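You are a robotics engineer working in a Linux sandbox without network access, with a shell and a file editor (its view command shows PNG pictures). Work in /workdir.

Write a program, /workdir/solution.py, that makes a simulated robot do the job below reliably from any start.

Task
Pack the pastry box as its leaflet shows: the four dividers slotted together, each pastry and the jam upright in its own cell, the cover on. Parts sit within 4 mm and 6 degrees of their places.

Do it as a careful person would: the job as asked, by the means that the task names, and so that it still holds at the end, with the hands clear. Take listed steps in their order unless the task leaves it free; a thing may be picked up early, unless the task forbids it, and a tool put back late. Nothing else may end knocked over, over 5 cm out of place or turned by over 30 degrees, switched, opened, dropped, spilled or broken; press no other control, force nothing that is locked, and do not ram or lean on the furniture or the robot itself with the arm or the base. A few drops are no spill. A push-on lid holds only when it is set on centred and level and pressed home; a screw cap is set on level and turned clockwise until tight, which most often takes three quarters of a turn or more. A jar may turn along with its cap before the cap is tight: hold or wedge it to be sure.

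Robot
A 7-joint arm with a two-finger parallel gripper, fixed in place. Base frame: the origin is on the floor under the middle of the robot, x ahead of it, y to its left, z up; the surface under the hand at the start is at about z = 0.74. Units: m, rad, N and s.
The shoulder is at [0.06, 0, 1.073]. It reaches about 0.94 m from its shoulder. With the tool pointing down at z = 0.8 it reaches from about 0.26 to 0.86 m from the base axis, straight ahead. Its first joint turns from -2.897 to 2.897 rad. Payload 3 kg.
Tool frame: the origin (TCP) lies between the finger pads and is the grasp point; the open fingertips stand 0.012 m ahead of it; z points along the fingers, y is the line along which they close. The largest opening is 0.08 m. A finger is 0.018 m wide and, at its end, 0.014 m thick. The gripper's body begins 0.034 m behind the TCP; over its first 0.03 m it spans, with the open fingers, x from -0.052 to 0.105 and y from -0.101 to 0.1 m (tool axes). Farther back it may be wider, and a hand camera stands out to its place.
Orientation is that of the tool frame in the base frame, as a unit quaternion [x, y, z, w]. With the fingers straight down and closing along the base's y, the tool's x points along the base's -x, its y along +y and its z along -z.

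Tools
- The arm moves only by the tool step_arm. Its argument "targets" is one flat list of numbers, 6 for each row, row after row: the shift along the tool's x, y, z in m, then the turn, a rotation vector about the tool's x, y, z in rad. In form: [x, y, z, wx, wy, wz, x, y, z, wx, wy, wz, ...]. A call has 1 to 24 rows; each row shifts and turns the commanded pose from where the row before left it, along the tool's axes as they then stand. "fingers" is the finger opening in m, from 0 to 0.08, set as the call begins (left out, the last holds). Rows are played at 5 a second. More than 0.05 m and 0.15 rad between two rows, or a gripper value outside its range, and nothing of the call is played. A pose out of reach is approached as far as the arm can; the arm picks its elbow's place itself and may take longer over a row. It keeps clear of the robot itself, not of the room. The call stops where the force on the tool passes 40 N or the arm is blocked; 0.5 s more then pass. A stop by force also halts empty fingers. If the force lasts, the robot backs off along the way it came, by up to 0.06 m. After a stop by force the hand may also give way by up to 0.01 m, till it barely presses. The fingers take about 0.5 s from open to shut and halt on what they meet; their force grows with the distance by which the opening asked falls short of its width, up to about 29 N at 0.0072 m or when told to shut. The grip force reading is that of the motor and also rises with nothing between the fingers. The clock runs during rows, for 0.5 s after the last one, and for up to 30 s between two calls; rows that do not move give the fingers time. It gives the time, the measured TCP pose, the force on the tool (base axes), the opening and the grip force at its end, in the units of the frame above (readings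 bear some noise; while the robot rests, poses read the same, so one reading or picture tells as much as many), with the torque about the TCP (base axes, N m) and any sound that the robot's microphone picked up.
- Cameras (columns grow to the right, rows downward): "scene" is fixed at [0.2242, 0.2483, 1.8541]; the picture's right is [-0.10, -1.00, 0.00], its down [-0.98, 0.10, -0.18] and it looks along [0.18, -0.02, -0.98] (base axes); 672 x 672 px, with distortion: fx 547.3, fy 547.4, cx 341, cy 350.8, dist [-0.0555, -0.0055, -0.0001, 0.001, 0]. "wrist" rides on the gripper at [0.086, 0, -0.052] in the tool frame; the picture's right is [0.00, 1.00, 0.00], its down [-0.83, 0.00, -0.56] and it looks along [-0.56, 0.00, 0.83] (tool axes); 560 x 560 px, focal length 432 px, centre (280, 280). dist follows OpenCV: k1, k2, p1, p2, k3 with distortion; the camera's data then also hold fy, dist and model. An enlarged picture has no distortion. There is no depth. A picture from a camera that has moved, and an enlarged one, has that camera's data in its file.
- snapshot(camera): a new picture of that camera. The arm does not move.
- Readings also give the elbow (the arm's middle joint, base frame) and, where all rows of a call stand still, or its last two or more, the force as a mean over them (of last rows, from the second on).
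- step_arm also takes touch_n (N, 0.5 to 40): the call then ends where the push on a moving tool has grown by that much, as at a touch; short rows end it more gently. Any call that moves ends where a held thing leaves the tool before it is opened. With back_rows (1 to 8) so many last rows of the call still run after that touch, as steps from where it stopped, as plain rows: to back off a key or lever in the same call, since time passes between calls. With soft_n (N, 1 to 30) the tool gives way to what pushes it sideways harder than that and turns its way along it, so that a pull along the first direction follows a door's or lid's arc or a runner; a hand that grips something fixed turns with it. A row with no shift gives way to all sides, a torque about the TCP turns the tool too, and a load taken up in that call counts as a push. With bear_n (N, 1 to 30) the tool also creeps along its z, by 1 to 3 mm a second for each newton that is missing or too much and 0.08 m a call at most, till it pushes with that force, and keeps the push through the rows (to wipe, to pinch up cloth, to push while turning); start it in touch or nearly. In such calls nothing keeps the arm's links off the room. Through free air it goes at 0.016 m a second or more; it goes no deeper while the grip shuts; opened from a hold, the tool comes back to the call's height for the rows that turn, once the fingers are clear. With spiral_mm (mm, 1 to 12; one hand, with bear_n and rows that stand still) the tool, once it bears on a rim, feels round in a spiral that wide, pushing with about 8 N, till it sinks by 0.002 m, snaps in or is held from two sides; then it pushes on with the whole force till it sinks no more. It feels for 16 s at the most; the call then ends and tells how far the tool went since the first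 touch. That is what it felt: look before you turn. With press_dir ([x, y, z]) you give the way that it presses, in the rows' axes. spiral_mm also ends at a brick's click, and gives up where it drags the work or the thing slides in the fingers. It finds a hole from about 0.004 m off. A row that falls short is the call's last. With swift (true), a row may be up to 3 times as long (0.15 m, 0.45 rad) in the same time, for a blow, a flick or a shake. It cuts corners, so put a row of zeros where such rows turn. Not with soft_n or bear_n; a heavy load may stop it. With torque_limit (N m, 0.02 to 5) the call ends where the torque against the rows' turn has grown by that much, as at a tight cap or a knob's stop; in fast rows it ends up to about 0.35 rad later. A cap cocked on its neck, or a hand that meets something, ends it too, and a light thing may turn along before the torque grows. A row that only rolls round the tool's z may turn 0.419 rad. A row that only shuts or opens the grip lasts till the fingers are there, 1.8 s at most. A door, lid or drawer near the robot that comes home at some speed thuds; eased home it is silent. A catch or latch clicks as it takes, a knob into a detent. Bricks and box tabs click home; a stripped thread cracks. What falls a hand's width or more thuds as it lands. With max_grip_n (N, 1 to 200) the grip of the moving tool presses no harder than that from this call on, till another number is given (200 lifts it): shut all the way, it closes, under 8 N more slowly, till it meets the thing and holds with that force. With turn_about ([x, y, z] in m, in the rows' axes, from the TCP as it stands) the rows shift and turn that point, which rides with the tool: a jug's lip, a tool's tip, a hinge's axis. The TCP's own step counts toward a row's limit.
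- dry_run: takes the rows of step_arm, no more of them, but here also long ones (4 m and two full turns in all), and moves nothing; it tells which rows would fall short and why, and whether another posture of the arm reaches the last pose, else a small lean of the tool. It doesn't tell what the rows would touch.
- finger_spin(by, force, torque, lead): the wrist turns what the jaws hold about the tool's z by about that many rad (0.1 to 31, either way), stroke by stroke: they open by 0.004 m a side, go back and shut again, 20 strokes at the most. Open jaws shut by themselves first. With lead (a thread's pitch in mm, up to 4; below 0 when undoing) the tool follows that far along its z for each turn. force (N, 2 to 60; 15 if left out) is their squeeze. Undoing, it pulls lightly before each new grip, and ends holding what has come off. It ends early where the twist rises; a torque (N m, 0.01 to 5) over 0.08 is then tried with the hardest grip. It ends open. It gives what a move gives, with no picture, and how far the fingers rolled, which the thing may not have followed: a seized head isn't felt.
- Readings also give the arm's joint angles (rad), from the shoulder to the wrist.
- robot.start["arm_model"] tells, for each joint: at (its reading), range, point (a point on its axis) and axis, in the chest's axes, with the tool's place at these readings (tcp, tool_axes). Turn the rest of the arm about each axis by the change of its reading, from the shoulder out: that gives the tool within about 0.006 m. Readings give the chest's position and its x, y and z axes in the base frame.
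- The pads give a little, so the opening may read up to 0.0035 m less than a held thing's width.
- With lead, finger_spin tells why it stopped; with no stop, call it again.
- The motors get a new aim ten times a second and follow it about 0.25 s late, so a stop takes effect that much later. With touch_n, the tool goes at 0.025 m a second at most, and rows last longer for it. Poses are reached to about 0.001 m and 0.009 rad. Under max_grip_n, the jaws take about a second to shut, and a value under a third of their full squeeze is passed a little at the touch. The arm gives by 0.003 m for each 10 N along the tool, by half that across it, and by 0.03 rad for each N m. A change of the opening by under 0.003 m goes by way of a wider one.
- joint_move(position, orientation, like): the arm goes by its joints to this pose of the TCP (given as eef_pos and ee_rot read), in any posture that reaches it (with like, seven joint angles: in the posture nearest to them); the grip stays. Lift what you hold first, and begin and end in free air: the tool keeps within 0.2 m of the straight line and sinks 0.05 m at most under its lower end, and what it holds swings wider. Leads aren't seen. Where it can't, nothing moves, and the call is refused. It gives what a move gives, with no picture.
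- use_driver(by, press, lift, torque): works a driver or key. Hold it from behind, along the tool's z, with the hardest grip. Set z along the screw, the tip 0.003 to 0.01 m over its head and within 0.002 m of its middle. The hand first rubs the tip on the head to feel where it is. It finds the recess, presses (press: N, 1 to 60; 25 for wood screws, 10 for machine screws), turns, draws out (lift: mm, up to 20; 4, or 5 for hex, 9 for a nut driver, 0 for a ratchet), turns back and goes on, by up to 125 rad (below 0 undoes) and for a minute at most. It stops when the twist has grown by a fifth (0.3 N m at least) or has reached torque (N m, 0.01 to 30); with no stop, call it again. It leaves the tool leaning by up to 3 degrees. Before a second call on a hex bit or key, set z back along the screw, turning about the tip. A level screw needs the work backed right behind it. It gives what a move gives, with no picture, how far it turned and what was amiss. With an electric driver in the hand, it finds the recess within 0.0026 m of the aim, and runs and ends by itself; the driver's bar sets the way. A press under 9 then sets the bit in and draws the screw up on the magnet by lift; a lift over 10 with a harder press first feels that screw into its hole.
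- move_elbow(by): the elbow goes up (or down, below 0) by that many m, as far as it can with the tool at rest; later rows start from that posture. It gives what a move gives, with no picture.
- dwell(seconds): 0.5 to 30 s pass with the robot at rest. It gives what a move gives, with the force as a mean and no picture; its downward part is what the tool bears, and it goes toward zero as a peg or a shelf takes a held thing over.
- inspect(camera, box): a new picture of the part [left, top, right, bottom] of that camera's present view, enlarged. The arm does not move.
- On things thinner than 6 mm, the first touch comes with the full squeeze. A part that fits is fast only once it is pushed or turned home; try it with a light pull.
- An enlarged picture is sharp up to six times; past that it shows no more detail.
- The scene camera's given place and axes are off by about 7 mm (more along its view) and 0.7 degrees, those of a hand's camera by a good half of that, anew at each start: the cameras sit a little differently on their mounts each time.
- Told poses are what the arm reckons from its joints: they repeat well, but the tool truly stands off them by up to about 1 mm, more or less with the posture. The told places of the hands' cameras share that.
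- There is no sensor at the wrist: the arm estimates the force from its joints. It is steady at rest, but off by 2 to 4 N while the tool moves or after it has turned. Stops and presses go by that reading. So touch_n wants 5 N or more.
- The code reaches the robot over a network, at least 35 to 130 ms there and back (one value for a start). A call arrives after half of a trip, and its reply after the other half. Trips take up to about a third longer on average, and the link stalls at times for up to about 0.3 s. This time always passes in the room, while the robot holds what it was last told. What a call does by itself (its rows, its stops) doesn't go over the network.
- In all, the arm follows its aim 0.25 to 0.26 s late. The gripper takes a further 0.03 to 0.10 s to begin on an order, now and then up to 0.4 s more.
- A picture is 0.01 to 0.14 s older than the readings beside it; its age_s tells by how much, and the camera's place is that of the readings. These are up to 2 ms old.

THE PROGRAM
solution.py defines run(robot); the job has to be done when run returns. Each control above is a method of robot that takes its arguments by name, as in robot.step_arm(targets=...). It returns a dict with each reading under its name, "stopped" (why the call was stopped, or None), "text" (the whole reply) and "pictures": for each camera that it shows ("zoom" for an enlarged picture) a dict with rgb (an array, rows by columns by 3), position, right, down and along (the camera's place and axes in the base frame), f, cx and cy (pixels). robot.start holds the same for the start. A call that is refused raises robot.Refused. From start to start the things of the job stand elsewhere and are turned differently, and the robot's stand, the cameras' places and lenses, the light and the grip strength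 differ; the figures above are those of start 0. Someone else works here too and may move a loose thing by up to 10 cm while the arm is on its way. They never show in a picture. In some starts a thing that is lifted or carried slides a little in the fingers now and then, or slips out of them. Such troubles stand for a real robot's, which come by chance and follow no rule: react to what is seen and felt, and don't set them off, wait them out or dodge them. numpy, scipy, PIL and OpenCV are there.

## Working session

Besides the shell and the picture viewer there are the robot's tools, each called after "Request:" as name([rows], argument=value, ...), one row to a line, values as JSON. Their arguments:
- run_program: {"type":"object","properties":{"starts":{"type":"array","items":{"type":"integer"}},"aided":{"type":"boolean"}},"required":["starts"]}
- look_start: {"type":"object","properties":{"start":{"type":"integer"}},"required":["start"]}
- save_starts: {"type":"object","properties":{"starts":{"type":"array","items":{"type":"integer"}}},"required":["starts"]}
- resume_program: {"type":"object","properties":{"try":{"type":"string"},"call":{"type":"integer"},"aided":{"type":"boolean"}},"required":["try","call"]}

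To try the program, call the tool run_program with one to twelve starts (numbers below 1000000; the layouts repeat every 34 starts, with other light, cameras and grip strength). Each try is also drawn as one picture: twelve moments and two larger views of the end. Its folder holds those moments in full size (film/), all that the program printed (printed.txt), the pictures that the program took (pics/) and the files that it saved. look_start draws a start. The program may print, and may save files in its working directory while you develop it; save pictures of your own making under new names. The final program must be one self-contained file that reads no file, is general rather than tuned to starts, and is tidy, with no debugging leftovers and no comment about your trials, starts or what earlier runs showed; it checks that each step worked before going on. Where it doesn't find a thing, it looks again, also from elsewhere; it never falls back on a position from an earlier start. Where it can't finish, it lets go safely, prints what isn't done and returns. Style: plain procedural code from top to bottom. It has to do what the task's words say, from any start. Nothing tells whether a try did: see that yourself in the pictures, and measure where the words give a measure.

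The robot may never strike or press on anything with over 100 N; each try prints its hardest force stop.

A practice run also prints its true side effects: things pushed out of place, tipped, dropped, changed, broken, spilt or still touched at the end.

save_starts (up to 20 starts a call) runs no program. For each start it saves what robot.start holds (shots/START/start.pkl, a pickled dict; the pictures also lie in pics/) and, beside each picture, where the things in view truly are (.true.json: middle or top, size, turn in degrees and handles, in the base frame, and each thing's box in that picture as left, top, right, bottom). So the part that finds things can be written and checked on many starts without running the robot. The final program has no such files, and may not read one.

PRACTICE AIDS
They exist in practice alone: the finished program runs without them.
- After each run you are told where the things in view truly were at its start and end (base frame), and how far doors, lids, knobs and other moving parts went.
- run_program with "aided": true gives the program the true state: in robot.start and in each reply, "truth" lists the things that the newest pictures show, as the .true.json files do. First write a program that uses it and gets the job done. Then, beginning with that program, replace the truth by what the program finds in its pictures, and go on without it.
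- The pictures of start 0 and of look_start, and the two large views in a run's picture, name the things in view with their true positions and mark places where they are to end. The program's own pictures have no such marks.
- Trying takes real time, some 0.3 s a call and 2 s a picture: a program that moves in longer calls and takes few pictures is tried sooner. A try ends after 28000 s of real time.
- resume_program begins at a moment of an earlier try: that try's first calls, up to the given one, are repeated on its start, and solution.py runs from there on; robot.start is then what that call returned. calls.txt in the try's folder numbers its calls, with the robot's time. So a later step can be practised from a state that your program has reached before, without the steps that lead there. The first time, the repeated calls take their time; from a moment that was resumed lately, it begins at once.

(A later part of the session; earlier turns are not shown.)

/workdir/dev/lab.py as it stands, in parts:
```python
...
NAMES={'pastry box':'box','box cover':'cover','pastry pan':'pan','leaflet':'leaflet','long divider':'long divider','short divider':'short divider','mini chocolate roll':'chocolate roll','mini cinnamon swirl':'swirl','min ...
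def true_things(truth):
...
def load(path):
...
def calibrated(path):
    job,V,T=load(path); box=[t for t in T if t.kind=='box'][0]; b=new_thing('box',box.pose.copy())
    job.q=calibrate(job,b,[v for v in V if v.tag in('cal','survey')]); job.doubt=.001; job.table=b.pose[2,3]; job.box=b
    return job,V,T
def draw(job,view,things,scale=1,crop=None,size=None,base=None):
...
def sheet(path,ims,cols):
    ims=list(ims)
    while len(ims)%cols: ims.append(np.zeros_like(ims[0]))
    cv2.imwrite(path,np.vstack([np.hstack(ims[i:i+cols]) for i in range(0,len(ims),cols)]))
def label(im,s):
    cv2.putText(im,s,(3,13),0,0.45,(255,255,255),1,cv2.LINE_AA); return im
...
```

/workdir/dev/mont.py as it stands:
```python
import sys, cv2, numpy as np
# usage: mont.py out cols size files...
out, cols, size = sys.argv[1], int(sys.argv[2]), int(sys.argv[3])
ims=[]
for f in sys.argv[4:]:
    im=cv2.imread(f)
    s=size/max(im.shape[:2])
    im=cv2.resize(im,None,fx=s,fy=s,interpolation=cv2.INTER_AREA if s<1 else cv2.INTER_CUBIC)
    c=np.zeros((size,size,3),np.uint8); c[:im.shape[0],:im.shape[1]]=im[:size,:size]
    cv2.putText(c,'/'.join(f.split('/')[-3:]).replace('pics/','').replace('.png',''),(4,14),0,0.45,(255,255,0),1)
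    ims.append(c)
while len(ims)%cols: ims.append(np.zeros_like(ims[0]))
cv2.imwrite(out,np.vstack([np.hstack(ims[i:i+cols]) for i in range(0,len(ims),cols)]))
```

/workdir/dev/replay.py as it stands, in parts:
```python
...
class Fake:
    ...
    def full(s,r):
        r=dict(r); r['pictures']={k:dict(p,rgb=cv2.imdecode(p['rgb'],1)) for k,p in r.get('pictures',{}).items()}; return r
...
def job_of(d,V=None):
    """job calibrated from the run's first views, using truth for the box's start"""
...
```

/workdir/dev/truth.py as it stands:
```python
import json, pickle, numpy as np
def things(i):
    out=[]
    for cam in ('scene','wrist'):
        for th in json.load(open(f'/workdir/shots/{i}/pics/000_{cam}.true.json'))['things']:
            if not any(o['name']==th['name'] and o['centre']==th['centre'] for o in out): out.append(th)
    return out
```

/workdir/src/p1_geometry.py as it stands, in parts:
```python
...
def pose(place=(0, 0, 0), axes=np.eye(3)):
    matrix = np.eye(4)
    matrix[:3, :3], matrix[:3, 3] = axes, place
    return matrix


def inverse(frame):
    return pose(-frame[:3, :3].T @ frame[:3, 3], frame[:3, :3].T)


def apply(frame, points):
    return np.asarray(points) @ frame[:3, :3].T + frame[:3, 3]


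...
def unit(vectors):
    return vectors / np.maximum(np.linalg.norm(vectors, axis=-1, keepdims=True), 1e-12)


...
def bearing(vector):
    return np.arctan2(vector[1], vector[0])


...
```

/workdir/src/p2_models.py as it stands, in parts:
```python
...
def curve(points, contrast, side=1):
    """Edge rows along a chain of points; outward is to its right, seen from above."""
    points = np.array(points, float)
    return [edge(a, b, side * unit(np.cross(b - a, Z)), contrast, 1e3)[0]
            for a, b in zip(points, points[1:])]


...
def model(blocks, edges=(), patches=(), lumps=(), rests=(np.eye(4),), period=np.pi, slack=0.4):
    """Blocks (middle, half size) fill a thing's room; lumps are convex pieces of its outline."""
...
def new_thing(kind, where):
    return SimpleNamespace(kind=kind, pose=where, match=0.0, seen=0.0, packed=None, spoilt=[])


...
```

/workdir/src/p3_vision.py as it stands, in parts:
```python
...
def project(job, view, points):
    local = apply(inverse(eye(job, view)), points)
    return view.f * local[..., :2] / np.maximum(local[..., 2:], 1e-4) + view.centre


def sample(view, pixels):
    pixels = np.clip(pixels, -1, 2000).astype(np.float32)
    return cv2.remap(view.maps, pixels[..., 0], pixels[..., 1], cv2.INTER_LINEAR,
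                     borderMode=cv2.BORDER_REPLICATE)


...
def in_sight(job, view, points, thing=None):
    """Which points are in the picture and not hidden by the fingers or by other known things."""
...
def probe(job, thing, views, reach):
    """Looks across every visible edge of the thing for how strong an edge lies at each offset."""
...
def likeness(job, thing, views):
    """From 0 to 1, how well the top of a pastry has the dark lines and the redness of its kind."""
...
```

Request:
resume_program(try="runs/012_start6", call=250)

```text
start 6: the program ran to its end; ended at 488 s after 8 calls; force stops 0; side effects: treat brioche0 is still touched; picture: runs/013_start6/film.png
truly, at the start (base frame, m): pastry box middle [0.391, 0.476, 0.752], turned 29.0 degrees; long divider middle [0.262, 0.678, 0.752], turned -45.0 degrees; short divider middle [0.301, 0.725, 0.752], turned -45.0 degrees; long divider middle [0.279, 0.704, 0.752], turned -45.0 degrees; short divider middle [0.322, 0.746, 0.752], turned -45.0 degrees; mini chocolate roll middle [0.477, 0.243, 0.757], turned -38.0 degrees; mini cinnamon swirl middle [0.554, 0.305, 0.756], turned 53.0 degrees; mini croissant middle [0.64, 0.292, 0.757], turned -12.0 degrees; mini brioche middle [0.355, 0.252, 0.759], turned 159.0 degrees; mini jam pot middle [0.725, 0.189, 0.761], turned -47.0 degrees; mini brioche middle [0.548, 0.051, 0.759], turned -109.0 degrees; mini croissant middle [0.437, 0.161, 0.756], turned 73.0 degrees; mini cinnamon swirl middle [0.699, 0.393, 0.755], turned -84.0 degrees; mini chocolate roll middle [0.603, 0.176, 0.757], turned -36.0 degrees; box cover middle [0.121, 0.594, 0.779], turned -148.0 degrees; pastry pan middle [0.581, 0.246, 0.753], turned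 -45.0 degrees
truly, at the end (base frame, m): pastry box middle [0.39, 0.477, 0.752], turned 29.0 degrees; long divider middle [0.403, 0.454, 0.753], turned 29.0 degrees; short divider middle [0.363, 0.462, 0.753], turned -61.0 degrees; long divider middle [0.377, 0.501, 0.753], turned 29.0 degrees; short divider middle [0.418, 0.492, 0.753], turned -61.0 degrees; mini cinnamon swirl middle [0.554, 0.305, 0.756], turned 53.0 degrees; mini croissant middle [0.308, 0.491, 0.759], turned 21.0 degrees; mini brioche middle [0.494, 0.392, 0.814], turned 159.0 degrees; mini jam pot middle [0.39, 0.477, 0.764], turned 117.0 degrees; mini brioche middle [0.334, 0.447, 0.762], turned -170.0 degrees; mini croissant middle [0.437, 0.161, 0.756], turned 73.0 degrees; mini cinnamon swirl middle [0.365, 0.523, 0.758], turned -56.0 degrees; mini chocolate roll middle [0.419, 0.554, 0.758], turned 29.0 degrees; box cover middle [0.121, 0.594, 0.779], turned -148.0 degrees; pastry pan middle [0.581, 0.246, 0.753], turned -45.0 degrees; leaflet middle [0.575, 0.719, 0.873], turned -55.0 degrees
start 476.0 [0.3556, 0.2518, 0.8345] [2.372, -0.431, -1.852, 2.69, -0.944, 0.518, -0.201] [0.2251, -0.0498, 1.35] None ["joints allow a turn about the tool's z of: [2.618, -3.665]"]
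up 477.3 [0.3551, 0.2517, 0.8348] [2.637, -0.187, -2.042, 2.742, -0.497, 0.351, -0.51] [0.179, 0.018, 1.3772] None ['out of reach, approached as far as the arm can: row 1']
up 478.2 [0.3551, 0.2516, 0.8347] [2.637, -0.187, -2.042, 2.742, -0.501, 0.351, -0.508] [0.179, 0.018, 1.3772] None ['out of reach, approached as far as the arm can: row 1']
rest 479.8 [0.355, 0.2516, 0.8347] [2.637, -0.187, -2.042, 2.742, -0.501, 0.351, -0.508] [0.179, 0.018, 1.3772] None ["joints allow a turn about the tool's z of: [2.618, -3.665]"]
out 481.9 [0.4957, 0.3918, 0.8348] [2.831, -0.949, -2.025, 2.0, -1.089, 0.969, -0.185] [0.347, -0.0141, 1.2281] None ["joints allow a turn about the tool's z of: [2.269, -3.491]"]
up 482.9 [0.4957, 0.3915, 0.8348] [2.85, -0.915, -2.053, 2.005, -1.054, 0.939, -0.201] [0.3431, -0.0092, 1.235] None ['out of reach, approached as far as the arm can: row 1']
rest 484.5 [0.4956, 0.3915, 0.8347] [2.85, -0.915, -2.053, 2.005, -1.054, 0.939, -0.201] [0.3431, -0.0092, 1.235] None ["joints allow a turn about the tool's z of: [2.269, -3.491]"]
in 486.4 [0.356, 0.2511, 0.8346] [2.265, -0.691, -1.773, 2.658, -1.201, 0.733, -0.056] [0.2592, -0.113, 1.306] None ["joints allow a turn about the tool's z of: [2.618, -3.665]"]
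out 488.4 [0.4948, 0.3917, 0.8345] [2.831, -0.951, -2.023, 2.002, -1.087, 0.97, -0.187] [0.3471, -0.015, 1.2271] None ["joints allow a turn about the tool's z of: [2.269, -3.491]"]
```

```bash
cd /workdir; cat > solution.py <<'E'
import numpy as np
def run(robot):
    def show(tag,r): print(tag,r['t'],r['eef_pos'],r['joint angles'],r['stopped'],[l[:150] for l in r['text'].split('\n') if 'posture' in l or 'reach' in l or 'way' in l]); return r
    r=show('rise',robot.step_arm(targets=[0,0,-0.03,0,0,0]*4+[0]*12))
    side=np.arctan2(r['eef_pos'][1],r['eef_pos'][0]-.06)
    r=show('jm',robot.joint_move(position=r['eef_pos'],orientation=r['ee_rot'],like=[side,0,0,2.2,0,0.6,-0.9]))
    show('rest',robot.step_arm(targets=[0.]*30))
    show('down',robot.step_arm(targets=[0,0,0.03,0,0,0]*4+[0]*12))
    show('down',robot.step_arm(targets=[0,0,0.02,0,0,0]*2+[0]*12,touch_n=6))
    show('rise',robot.step_arm(targets=[0,0,-0.02,0,0,0]*2+[0]*12))
    show('out',robot.step_arm(targets=[-0.02,-0.02,0,0,0,0]*7))
    show('up',robot.move_elbow(by=0.3))
    show('in',robot.step_arm(targets=[0.02,0.02,0,0,0,0]*7))
    show('turn',robot.step_arm(targets=[0,0,0,0,0,0.13]*14))
    show('up',robot.move_elbow(by=0.3))
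    show('out',robot.step_arm(targets=[-0.02,0.02,0,0,0,0]*7))
    show('up',robot.move_elbow(by=0.3))
E
```

```text
(no output)
```

Request:
resume_program(try="runs/012_start6", call=250)

```text
start 6: the program ran to its end; ended at 500 s after 13 calls; force stops 0; side effects: treat brioche0 is still touched; picture: runs/014_start6/film.png
truly, at the start (base frame, m): pastry box middle [0.391, 0.476, 0.752], turned 29.0 degrees; long divider middle [0.262, 0.678, 0.752], turned -45.0 degrees; short divider middle [0.301, 0.725, 0.752], turned -45.0 degrees; long divider middle [0.279, 0.704, 0.752], turned -45.0 degrees; short divider middle [0.322, 0.746, 0.752], turned -45.0 degrees; mini chocolate roll middle [0.477, 0.243, 0.757], turned -38.0 degrees; mini cinnamon swirl middle [0.554, 0.305, 0.756], turned 53.0 degrees; mini croissant middle [0.64, 0.292, 0.757], turned -12.0 degrees; mini brioche middle [0.355, 0.252, 0.759], turned 159.0 degrees; mini jam pot middle [0.725, 0.189, 0.761], turned -47.0 degrees; mini brioche middle [0.548, 0.051, 0.759], turned -109.0 degrees; mini croissant middle [0.437, 0.161, 0.756], turned 73.0 degrees; mini cinnamon swirl middle [0.699, 0.393, 0.755], turned -84.0 degrees; mini chocolate roll middle [0.603, 0.176, 0.757], turned -36.0 degrees; box cover middle [0.121, 0.594, 0.779], turned -148.0 degrees; pastry pan middle [0.581, 0.246, 0.753], turned -45.0 degrees
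truly, at the end (base frame, m): pastry box middle [0.39, 0.477, 0.752], turned 29.0 degrees; long divider middle [0.403, 0.454, 0.753], turned 29.0 degrees; short divider middle [0.363, 0.462, 0.753], turned -61.0 degrees; long divider middle [0.377, 0.501, 0.753], turned 29.0 degrees; short divider middle [0.418, 0.492, 0.753], turned -61.0 degrees; mini chocolate roll middle [0.476, 0.243, 0.757], turned -38.0 degrees; mini cinnamon swirl middle [0.554, 0.305, 0.756], turned 53.0 degrees; mini croissant middle [0.308, 0.491, 0.759], turned 21.0 degrees; mini brioche middle [0.526, 0.352, 0.815], turned 55.0 degrees; mini jam pot middle [0.39, 0.477, 0.764], turned 117.0 degrees; mini brioche middle [0.334, 0.447, 0.762], turned -170.0 degrees; mini croissant middle [0.437, 0.161, 0.756], turned 73.0 degrees; mini cinnamon swirl middle [0.365, 0.523, 0.758], turned -56.0 degrees; mini chocolate roll middle [0.419, 0.554, 0.758], turned 29.0 degrees; box cover middle [0.121, 0.594, 0.779], turned -148.0 degrees; pastry pan middle [0.581, 0.246, 0.753], turned -45.0 degrees
rise 477.8 [0.356, 0.251, 0.9553] [1.803, -0.651, -1.152, 2.676, -0.764, 0.925, -0.305] None []
jm 480.4 [0.3558, 0.2508, 0.9553] [0.754, -0.297, -0.054, 2.728, -0.023, 0.709, -0.85] None []
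rest 481.9 [0.3558, 0.2509, 0.9554] [0.756, -0.298, -0.056, 2.728, -0.023, 0.709, -0.85] None []
down 483.7 [0.3563, 0.2515, 0.8353] [0.754, 0.068, -0.047, 2.763, 0.016, 0.307, -0.876] None []
down 486.3 [0.3561, 0.2513, 0.7954] [0.74, 0.213, -0.028, 2.742, 0.038, 0.183, -0.895] None []
rise 487.7 [0.3557, 0.2511, 0.8348] [0.744, 0.07, -0.037, 2.763, 0.012, 0.305, -0.874] None []
out 489.7 [0.4968, 0.391, 0.835] [0.77, 0.473, -0.038, 2.082, 0.035, 0.588, -0.864] None []
up 490.6 [0.4964, 0.3907, 0.8352] [0.77, 0.471, -0.038, 2.087, 0.035, 0.581, -0.862] None ['out of reach, approached as far as the arm can: row 1']
in 492.6 [0.3558, 0.2506, 0.8354] [0.74, 0.066, -0.035, 2.766, 0.012, 0.302, -0.876] None []
turn 496.0 [0.3563, 0.2508, 0.8349] [0.848, 0.072, -0.138, 2.763, 0.023, 0.305, 0.939] None []
up 496.9 [0.3566, 0.2509, 0.835] [0.846, 0.072, -0.138, 2.763, 0.024, 0.305, 0.934] None ['out of reach, approached as far as the arm can: row 1']
out 498.9 [0.5271, 0.352, 0.8353] [0.806, 0.476, -0.159, 2.086, 0.138, 0.59, 0.805] None []
up 499.7 [0.5265, 0.3519, 0.8354] [0.808, 0.473, -0.159, 2.091, 0.138, 0.583, 0.805] None ['out of reach, approached as far as the arm can: row 1']
```

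```bash
cd /workdir; sed -n '/^186/,/^196/p' runs/012_start2/debug.txt | cut -c1-150 | head -8; python - <<'E'
import pickle,numpy as np
L=pickle.load(open('runs/012_start2/calls.pkl','rb'))
for i in range(190,198):
    n,k,r=L[i]
    if n=='step_arm': print(i,len(k['targets'])//6,np.round(np.array(k['targets']).reshape(-1,6).sum(0),3),r['t'],r['eef_pos'],r['finger_gap'],r['finger_force'])
print(L[196][2]['text'][-420:])
E
cat > dev/t17.py <<'E'
exec(open('dev/lab.py').read())
ims=[]
for d in sys.argv[1:]:
    job,V,T=job_of(d); S=[V[k] for k in sorted(V)[:5]]
    job.things=[t for t in T if t.kind in('pan','box')]
    t=[t for t in T if t.kind=='jam'][0]; fit(job,t,S,.004)
    steps=np.arange(-12,13); spots=apply(t.pose,np.dstack([*np.meshgrid(steps,steps),np.full((25,25),42)])*MM)
    for v in S:
        if in_sight(job,v,spots[::8,::8].reshape(-1,3),t).mean()>.9:
            light,red,yel=sample(v,project(job,v,spots)).transpose(2,0,1)
            print(d,'m%.2f'%t.match,'depth %.3f red %.2f yel %.2f light %.2f'%(np.percentile(ndimage.grey_closing(light,(5,5))-light,90),np.median(red)-job.neutral,np.median(yel)-v.usual[2],np.median(light)-v.usual[0]),'like %.2f'%likeness(job,t,[v]))
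            ims.append(draw(job,v,[],crop=(t.pose[:3,3]+.02*Z,.045),size=200))
sheet('view/a.png',ims,8)
E
python dev/t17.py 012_start9 012_start5 012_start2 012_start6; python dev/mont.py view/b.png 2 560 $(ls runs/012_start2/pics/*wrist.png | awk -F/ '{n=substr($4,1,3)+0} n>=194&&n<=204' | head -4)
```

```text
186  368   pick_up choco@[241 383 740] m0.93 s1.00 err[0 -0 1] -1deg u0 tip20 across0 lean0 spin-1.7 r0.42 cost0.8 gap63 
188  371     refit approach True choco@[242 383 740] m0.88 s1.00 err[1 -0 1] -1deg moved 0.4 0.0
188  371     refit approach True cover@[166 562 740] m0.73 s0.40 err[-0 -0 0] 0deg moved 0.0 0.0
194  381     refit pick_up True choco@[241 383 740] m0.77 s0.77 err[0 -0 -0] -2deg moved 0.2 0.2
195  383   = pick_up True gap 45.9 (8s)
196  386   STOP stopped in row 15: the held thing left the tool; the commanded pose is [0.4290 0.4147 0.8271] [0.6 -0.5 -2.2] 0.0356
190 3 [0. 0. 0. 0. 0. 0.] 373.9 [0.2416, 0.3828, 0.842] 0.063 0.0
191 4 [ 0.    -0.     0.07   0.001  0.003 -0.002] 377.7 [0.2415, 0.3827, 0.7728] 0.063 0.0
192 3 [0. 0. 0. 0. 0. 0.] 380.5 [0.2414, 0.3827, 0.7728] 0.0459 7.7
193 1 [0. 0. 0. 0. 0. 0.] 381.3 [0.2414, 0.3827, 0.7728] 0.0459 8.4
195 4 [ 0.    -0.    -0.055  0.     0.    -0.   ] 382.8 [0.2417, 0.3827, 0.8274] 0.0459 7.8
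196 21 [-0.234 -0.007 -0.     0.003 -0.003 -1.355] 386.3 [0.429, 0.4147, 0.8271] 0.0356 0.1
197 4 [ 0.   -0.   -0.04 -0.   -0.    0.  ] 387.7 [0.4268, 0.4155, 0.8671] 0.0149 0.1
0.12, -0.22]
finger_gap: 0.0356
finger_force: 0.1
joint angles: [1.14, 0.443, -0.279, 2.194, 0.223, 0.534, 0.271]
elbow: [0.167, 0.1789, 1.324]
joints allow a turn about the tool's z of: [2.269, -4.712]
chest position: [0.0005, -0.0002, 1.073]
chest axes: [[1.0, -0.0002, -0.0003], [0.0002, 1.0, 0.0001], [0.0003, -0.0001, 1.0]]
stopped in row 15: the held thing left the tool; the commanded pose is now the measured one
012_start9 m0.89 depth 0.009 red 0.20 yel 0.83 light 0.15 like 1.00
012_start9 m0.89 depth 0.016 red -0.02 yel 0.69 light 0.68 like 0.70
012_start5 m0.73 depth 0.012 red -0.08 yel 0.42 light 0.49 like 0.52
012_start2 m0.89 depth 0.008 red 0.27 yel 0.99 light 0.12 like 1.00
012_start2 m0.89 depth 0.029 red 0.02 yel 0.77 light 0.64 like 0.85
012_start6 m0.89 depth 0.009 red 0.16 yel 0.90 light 0.37 like 1.00
012_start6 m0.89 depth 0.007 red 0.16 yel 0.97 light 0.32 like 1.00
```

View /workdir/view/a.png

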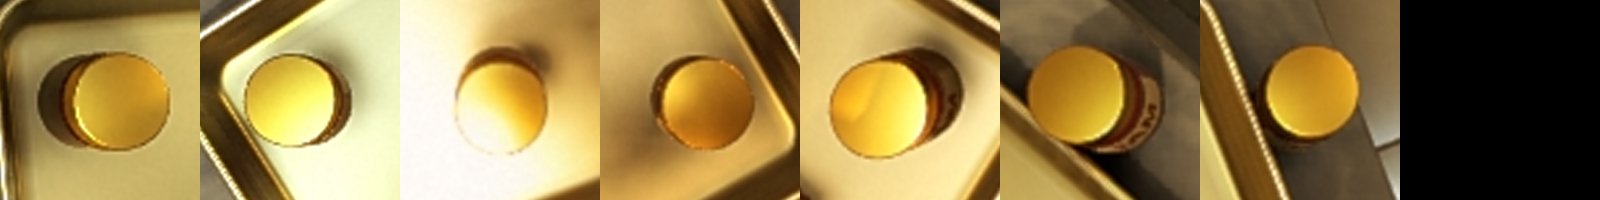

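View /workdir/view/b.png

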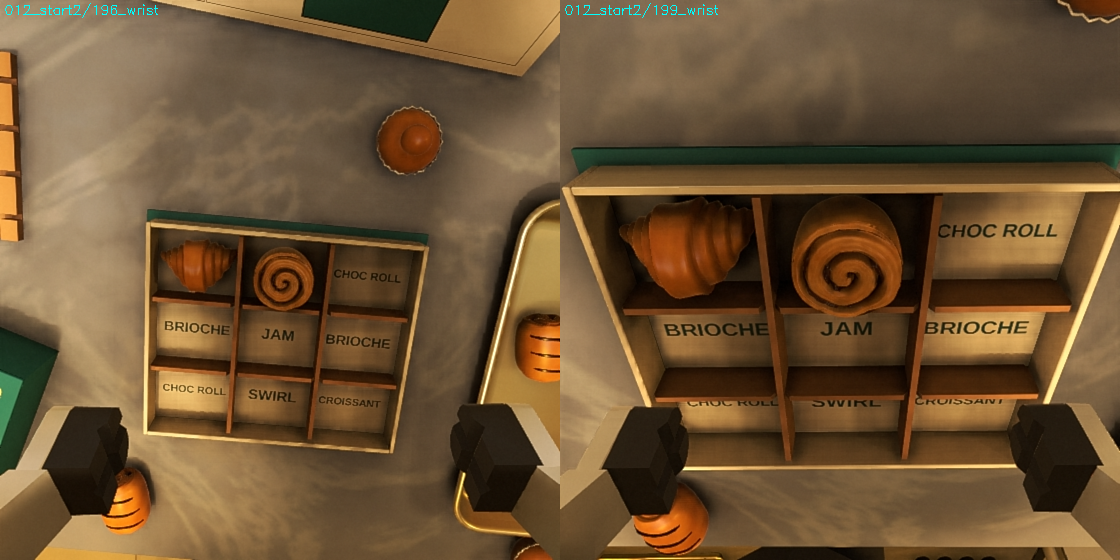

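```bash
cd /workdir; cat > dev/t18.py <<'E'
exec(open('dev/lab.py').read())
ims=[]
for p in (12,14,23,24,25,26):
    job,V,T=calibrated('runs/009_start%s/log.pkl'%p)
    for v in V:
        if 'croiss' in v.tag:
            t=min([t for t in T if t.kind=='croissant'],key=lambda t:np.linalg.norm(project(job,v,t.pose[:3,3][None])[0]-280)); job.things=[]
            fit(job,t,[v],.003)
            g=np.arange(-200,200)*.00018; P=np.dstack([*np.meshgrid(g,-g),np.full((400,400),.010)])
            px=project(job,v,apply(t.pose,P)).astype(np.float32); im=cv2.remap(v.rgb[:,:,::-1].copy(),px,None,cv2.INTER_CUBIC)
            d=unit(apply(inverse(t.pose),eye(job,v)[:3,3])); 
            for k in range(-30,31,10):
                cv2.line(im,(int(200+k/.18),0),(int(200+k/.18),12),(255,255,0)); cv2.line(im,(0,int(200+k/.18)),(12,int(200+k/.18)),(255,255,0))
            ims.append((-d[2],label(im,'%s %.2f %.2f'%(p,d[0],d[1]))))
ims.sort(key=lambda a:a[0]); sheet('view/a.png',[i for _,i in ims[:8]],4)
E
python dev/t18.py
```

```text
(no output)
```

View /workdir/view/a.png

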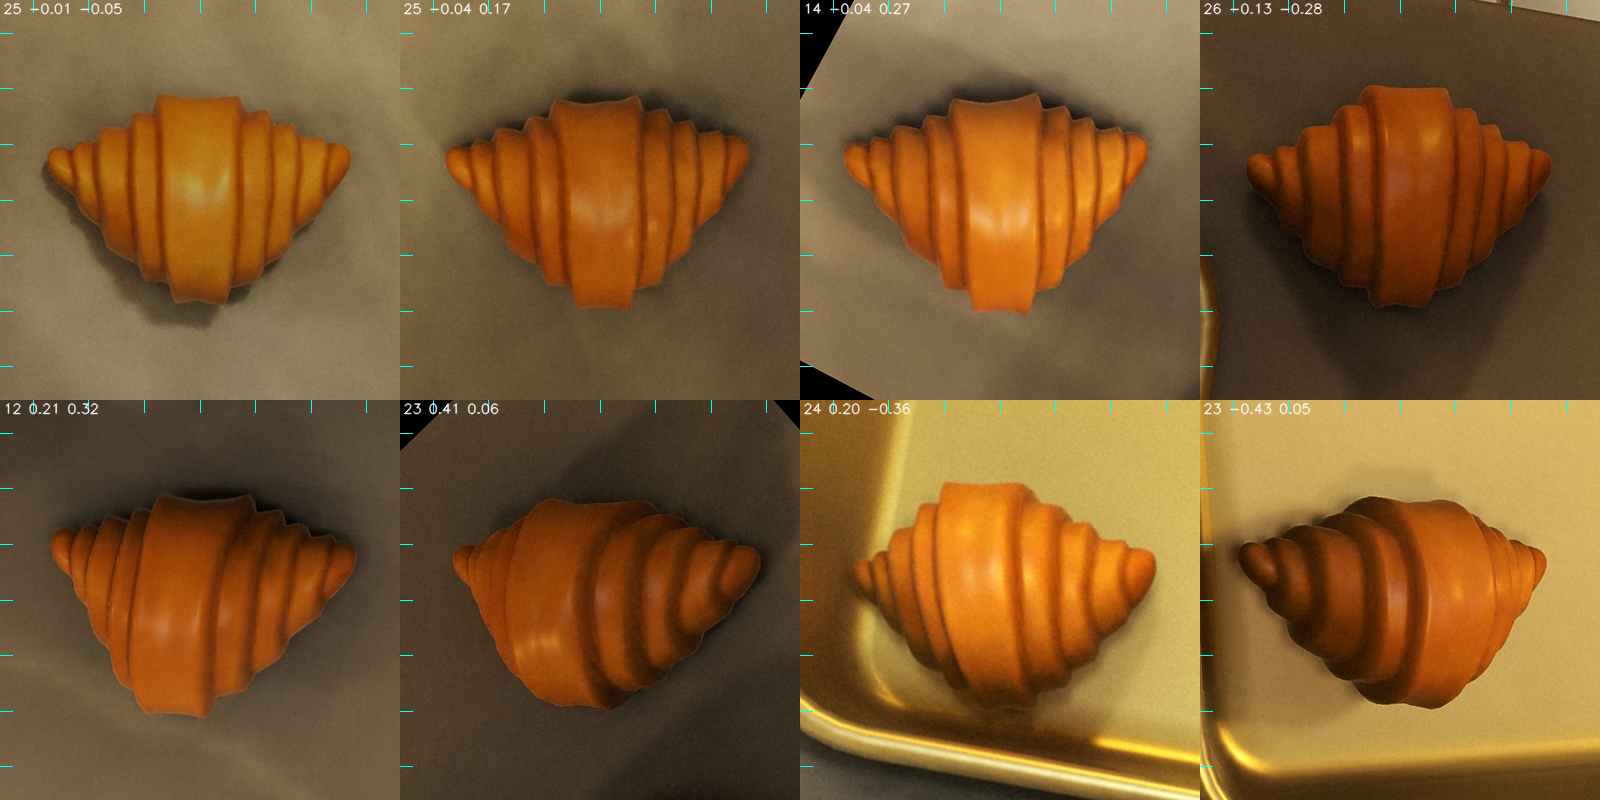

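```bash
cd /workdir; cat > dev/t19.py <<'E'
exec(open('dev/lab.py').read())
D=[]
for p in (12,14,23,24,25,26):
    job,V,T=calibrated('runs/009_start%s/log.pkl'%p)
    for v in V:
        if 'croiss' in v.tag:
            t=min([t for t in T if t.kind=='croissant'],key=lambda t:np.linalg.norm(project(job,v,t.pose[:3,3][None])[0]-280))
            j=SimpleNamespace(**vars(job)); j.things=[u for u in T if u.kind=='pan']; D.append((j,v,new_thing('croissant',t.pose.copy()),t.pose.copy()))
for d in ('012_start9','012_start2','012_start5','012_start6'):
    job,V,T=job_of(d)
    for v in V.values():
        TT=true_things(v.truth)
        for t in TT:
            if t.kind=='croissant' and np.linalg.norm(eye(job,v)[:3,3]-t.pose[:3,3])<.17 and t.pose[2,3]<.742 and in_sight(job,v,apply(t.pose,CORNERS*(.027,.018,.015)+.015*Z)).all():
                j=SimpleNamespace(**vars(job)); j.things=[u for u in TT if u.kind=='pan']; D.append((j,v,new_thing('croissant',t.pose.copy()),t.pose.copy()))
    del V
print(len(D))
def slice2(x,slant,middle,width,top,waist):
    a=np.linspace(0,2*np.pi,24,endpoint=False); s=np.sin(a)
    return np.c_[x+slant*width*np.cos(a),middle+width*np.cos(a),np.maximum(waist+np.where(s>0,top-waist,1.25*waist)*s,0)]
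# per band: far x, slant, middle, width, top, waist, taper(near width ratio)
P=np.array([[6.3,.07,0,18.7,32,12,1],[11.3,.05,.5,15.6,26.5,10,1.03],[16,.05,1.6,12,21,8,1.05],[20,.05,3.5,8.7,15.5,6,1.08],[23.5,.05,5.5,5.5,10,4,1.1],[27,0,7.5,1.6,4.5,2.5,2.2]])
def build(P):
    lumps,edges=[],[]
    for i,s in itertools.product(range(len(P)),(-1,1)):
        x,k,m,w,h,c,g=P[i]; far=slice2(x,k,m,w,h,c)*(s,1,1)
        if i==0:
            if s==1: lumps.append(([far,far*(-1,1,1)],BAKED))
        else: lumps.append(([far,slice2(P[i-1,0],P[i-1,1],m-(g-1)*w*.3,w*g,h*g,c*g)*(s,1,1)],BAKED))
        if i<4: edges+=curve(far[1:12],PLAIN)
    old=MODELS['croissant']; new=model(old.blocks/MM,edges,old.patches,lumps,old.rests,old.period,.7); return new
def score():
    tot=0
    for j,v,t,_ in D:
        f=probe(j,t,[v],2*MM); w=f.strength/(f.strength+.1)*np.exp(-.5*(f.offsets/(.6*MM))**2)
        out=np.sum(f.across*0,1); tot+=w.max(1).mean()
    return tot/len(D)
def refit_all():
    E=[]
    for j,v,t,T0 in D:
        fit(j,t,[v],3*MM); l=inverse(T0)@t.pose; E.append(np.r_[l[:2,3]/MM,np.degrees(bearing(l[:3,0])),t.match])
    E=np.array(E); print('pose err mean',E.mean(0),'sd',E.std(0),flush=True); return E
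refit_all(); print(score())
for j,v,t,T0 in D: t.pose=T0.copy()
MODELS['croissant']=build(P); refit_all(); best=score(); print(best)
step=np.array([.5,.03,.5,.5,.8,1.2,.05])
for rnd in range(7):
    for i,k in itertools.product(range(6),range(7)):
        if (i,k) in((0,6),(0,2),(5,1)): continue
        for sgn in(1,-1):
            good=False
            for _ in range(3):
                Q=P.copy(); Q[i,k]+=sgn*step[k]*(4 if (i,k)==(5,6) else 1); MODELS['croissant']=build(Q); s=score()
                if s>best+2e-4: best,P,good=s,Q,True
                else: break
            if good: break
    MODELS['croissant']=build(P); E=refit_all(); best=score(); print(rnd,best,flush=True)
    if rnd in(2,4): step*=.6
print(np.round(P,2).tolist()); print(np.round(E,1))
sheet('view/a.png',[draw(j,v,[t],crop=(t.pose[:3,3]+.015*Z,.038),size=400) for j,v,t,_ in D[::-1][:10:2]+D[:9:3]],4)
E
timeout 570 python dev/t19.py
```

```text
13
pose err mean [0.0643 0.4271 0.0078 0.5421] sd [0.7898 0.7769 2.4089 0.2328]Traceback (most recent call last):
  File "/workdir/dev/t19.py", line 43, in <module>
    refit_all(); print(score())
                       ~~~~~^^
  File "/workdir/dev/t19.py", line 35, in score
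    f=probe(j,t,[v],2*MM); w=f.strength/(f.strength+.1)*np.exp(-.5*(f.offsets/(.6*MM))**2)
                             ^^^^^^^^^^
AttributeError: 'NoneType' object has no attribute 'strength'
```

View /workdir/view/a.png

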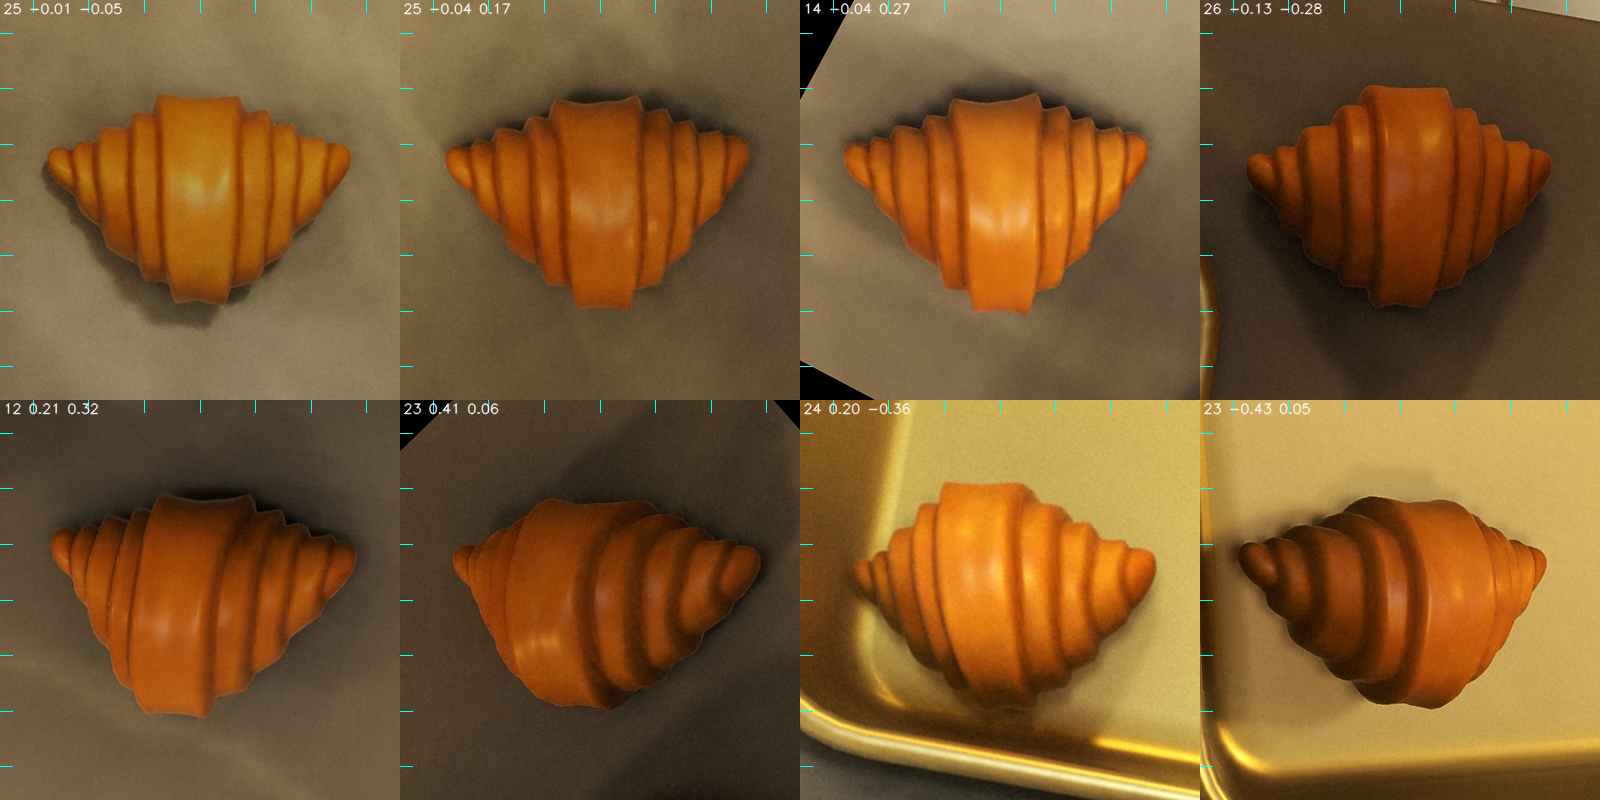

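```bash
cd /workdir; python - <<'E'
p='dev/t19.py'; s=open(p).read()
s=s.replace("<.17 and t.pose[2,3]<.742 and in_sight(job,v,apply(t.pose,CORNERS*(.027,.018,.015)+.015*Z)).all():","<.2 and t.pose[2,3]<.744 and in_sight(job,v,apply(t.pose,CORNERS*(.02,.008,.01)+.015*Z)).all() and sum(np.allclose(t.pose,x[3]) for x in D)<2:")
s=s.replace("j.things=[u for u in TT if u.kind=='pan']; D.append","j.things=[u for u in TT if u.kind in('pan','box')+DIVIDERS]; D.append")
s=s.replace("print(len(D))","D=[d for d in D if (f:=probe(d[0],d[2],[d[1]],2*MM)) and f.share>.6]; print(len(D))")
s=s.replace("print(np.round(E,1))","print(np.round(E[:,2],1))")
open(p,'w').write(s)
E
timeout 575 python dev/t19.py
```

```text
24
pose err mean [0.2332 0.5299 0.7454 0.6962] sd [0.5937 0.6682 1.9041 0.0615]
0.6398657191338556
pose err mean [0.2484 0.3297 0.1071 0.6876] sd [0.4369 0.6107 1.2686 0.0415]
0.6409991767768474
pose err mean [0.2474 0.2447 0.0902 0.7344] sd [0.4589 0.6257 0.8205 0.0477]
0 0.6679137133590016
pose err mean [0.2286 0.2066 0.1109 0.739 ] sd [0.4508 0.6392 0.7335 0.0517]
1 0.6721140194159587
pose err mean [0.2546 0.1248 0.0609 0.7421] sd [0.443  0.6316 0.6714 0.053 ]
2 0.6739198913047102
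pose err mean [ 0.2504  0.1482 -0.0149  0.7492] sd [0.4409 0.6363 0.6884 0.0539]
3 0.677913533829869
pose err mean [ 0.2506  0.1407 -0.0359  0.7516] sd [0.4436 0.648  0.6691 0.0515]
4 0.6786034638400893
pose err mean [ 0.2566  0.1575 -0.073   0.7549] sd [0.4454 0.6444 0.6542 0.0525]
5 0.6807502368753342
pose err mean [ 0.2532  0.1638 -0.0861  0.7548] sd [0.4436 0.6474 0.7123 0.0532]
6 0.681566258921682
[[6.1, 0.07, 0.0, 18.7, 31.2, 11.28, 1.0], [11.3, 0.08, 0.5, 15.1, 26.5, 10.0, 1.08], [16.68, 0.14, 1.6, 11.7, 19.91, 8.0, 1.11], [20.0, 0.16, 3.0, 8.2, 16.3, 6.48, 1.18], [23.5, 0.05, 4.82, 5.32, 10.8, 4.0, 1.25], [27.3, 0.0, 7.32, 1.6, 5.3, 3.7, 2.4]]
[ 0.   0.4  0.4  0.   0.8  0.1 -0.1 -0.1 -0.1 -0.9 -0.8  1.2 -1.1 -0.6  0.6  1.1  0.9 -0.6 -1.3 -0.1 -0.   0.2 -0.3 -1.5]
```

View /workdir/view/a.png

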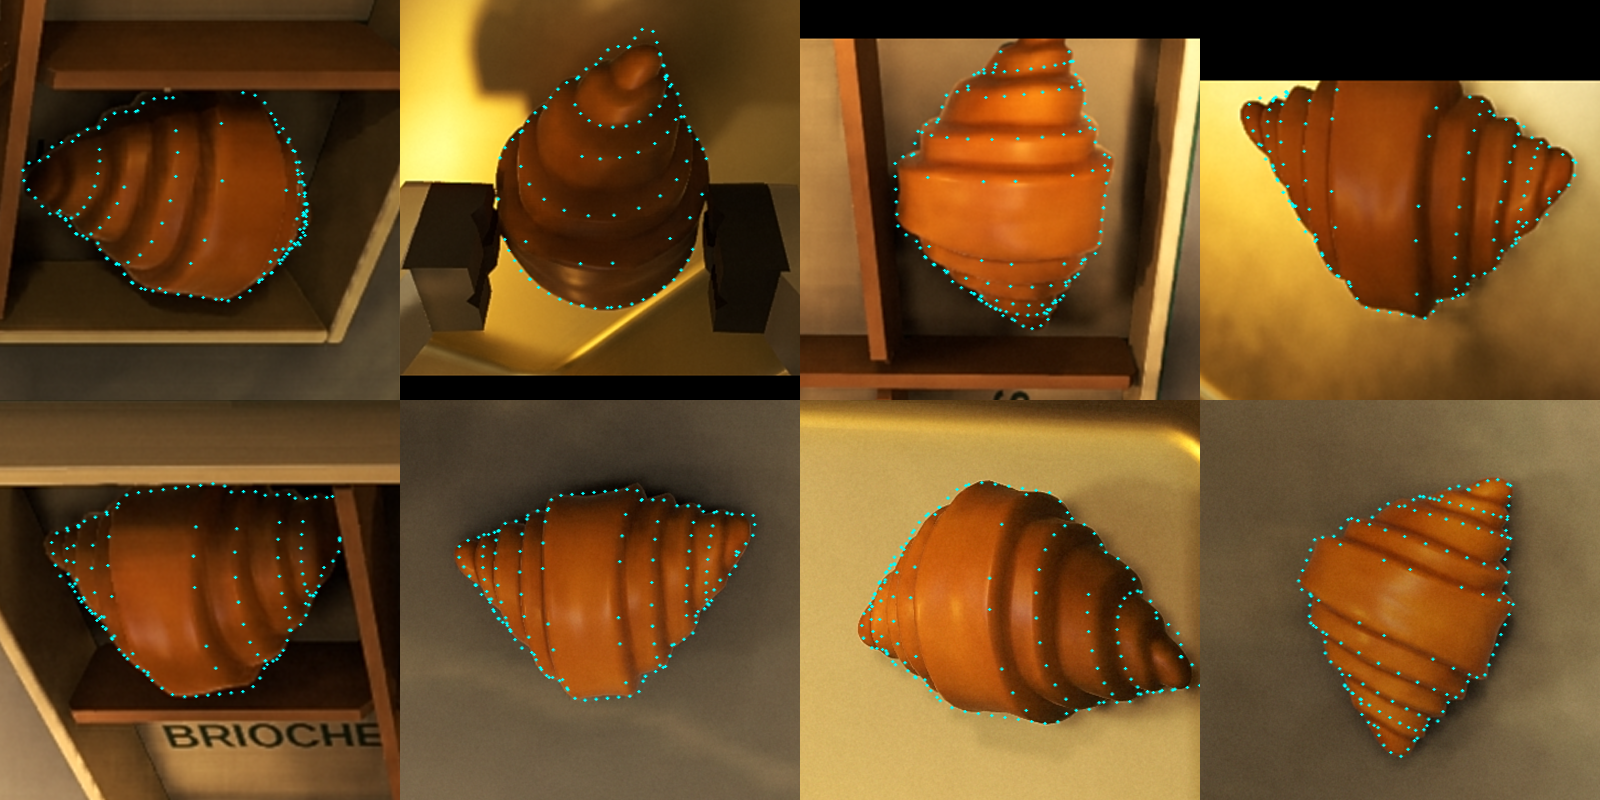

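```bash
cd /workdir; cat > dev/t20.py <<'E'
exec(open('dev/lab.py').read()); exec(open('dev/truth.py').read())
R={}
for i in range(34):
    A=things(i); L=[t for t in A if t['name']=='leaflet' and not(t['centre'][0]<0.3 and t['centre'][1]>.9)]
    b=[t for t in A if t['name']=='pastry box'][0]; pan=[t for t in A if t['name']=='pastry pan']
    for t in A:
        c=np.array(t['centre'][:2]); k=NAMES.get(t['name'],'other'); k='pastry' if k in PASTRIES else 'div' if k in DIVIDERS else k
        R.setdefault(k,[]).append((np.linalg.norm(c-b['centre'][:2]),np.linalg.norm(c-SHOULDER[:2]),np.linalg.norm(c-pan[0]['centre'][:2]) if pan else np.nan))
for k,v in R.items(): print(k,len(v),'box',np.round([np.min(v,0)[0],np.max(v,0)[0]],2),'r',np.round([np.min(v,0)[1],np.max(v,0)[1]],2),'pan',np.round([np.nanmin(v,0)[2],np.nanmax(v,0)[2]],2))
print(sorted(np.round([v[2] for v in R['pastry']],2))[-14:])
E
python dev/t20.py
```

```text
box 34 box [0. 0.] r [0.44 0.7 ] pan [0.25 0.34]
div 136 box [0.2  0.37] r [0.56 0.87] pan [0.47 0.6 ]
pastry 305 box [0.14 0.52] r [0.31 0.89] pan [0.   0.42]
cover 34 box [0.23 0.34] r [0.48 0.73] pan [0.49 0.63]
pan 21 box [0.25 0.34] r [0.47 0.71] pan [0. 0.]
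other 5 box [0.46 0.53] r [0.64 0.71] pan [nan nan]
leaflet 2 box [0.27 0.38] r [0.84 0.87] pan [0.42 0.42]
[np.float64(nan), np.float64(nan), np.float64(nan), np.float64(nan), np.float64(nan), np.float64(nan), np.float64(nan), np.float64(nan), np.float64(nan), np.float64(nan), np.float64(nan), np.float64(nan), np.float64(nan), np.float64(nan)]/workdir/dev/t20.py:9: RuntimeWarning: All-NaN axis encountered
  for k,v in R.items(): print(k,len(v),'box',np.round([np.min(v,0)[0],np.max(v,0)[0]],2),'r',np.round([np.min(v,0)[1],np.max(v,0)[1]],2),'pan',np.round([np.nanmin(v,0)[2],np.nanmax(v,0)[2]],2))
```

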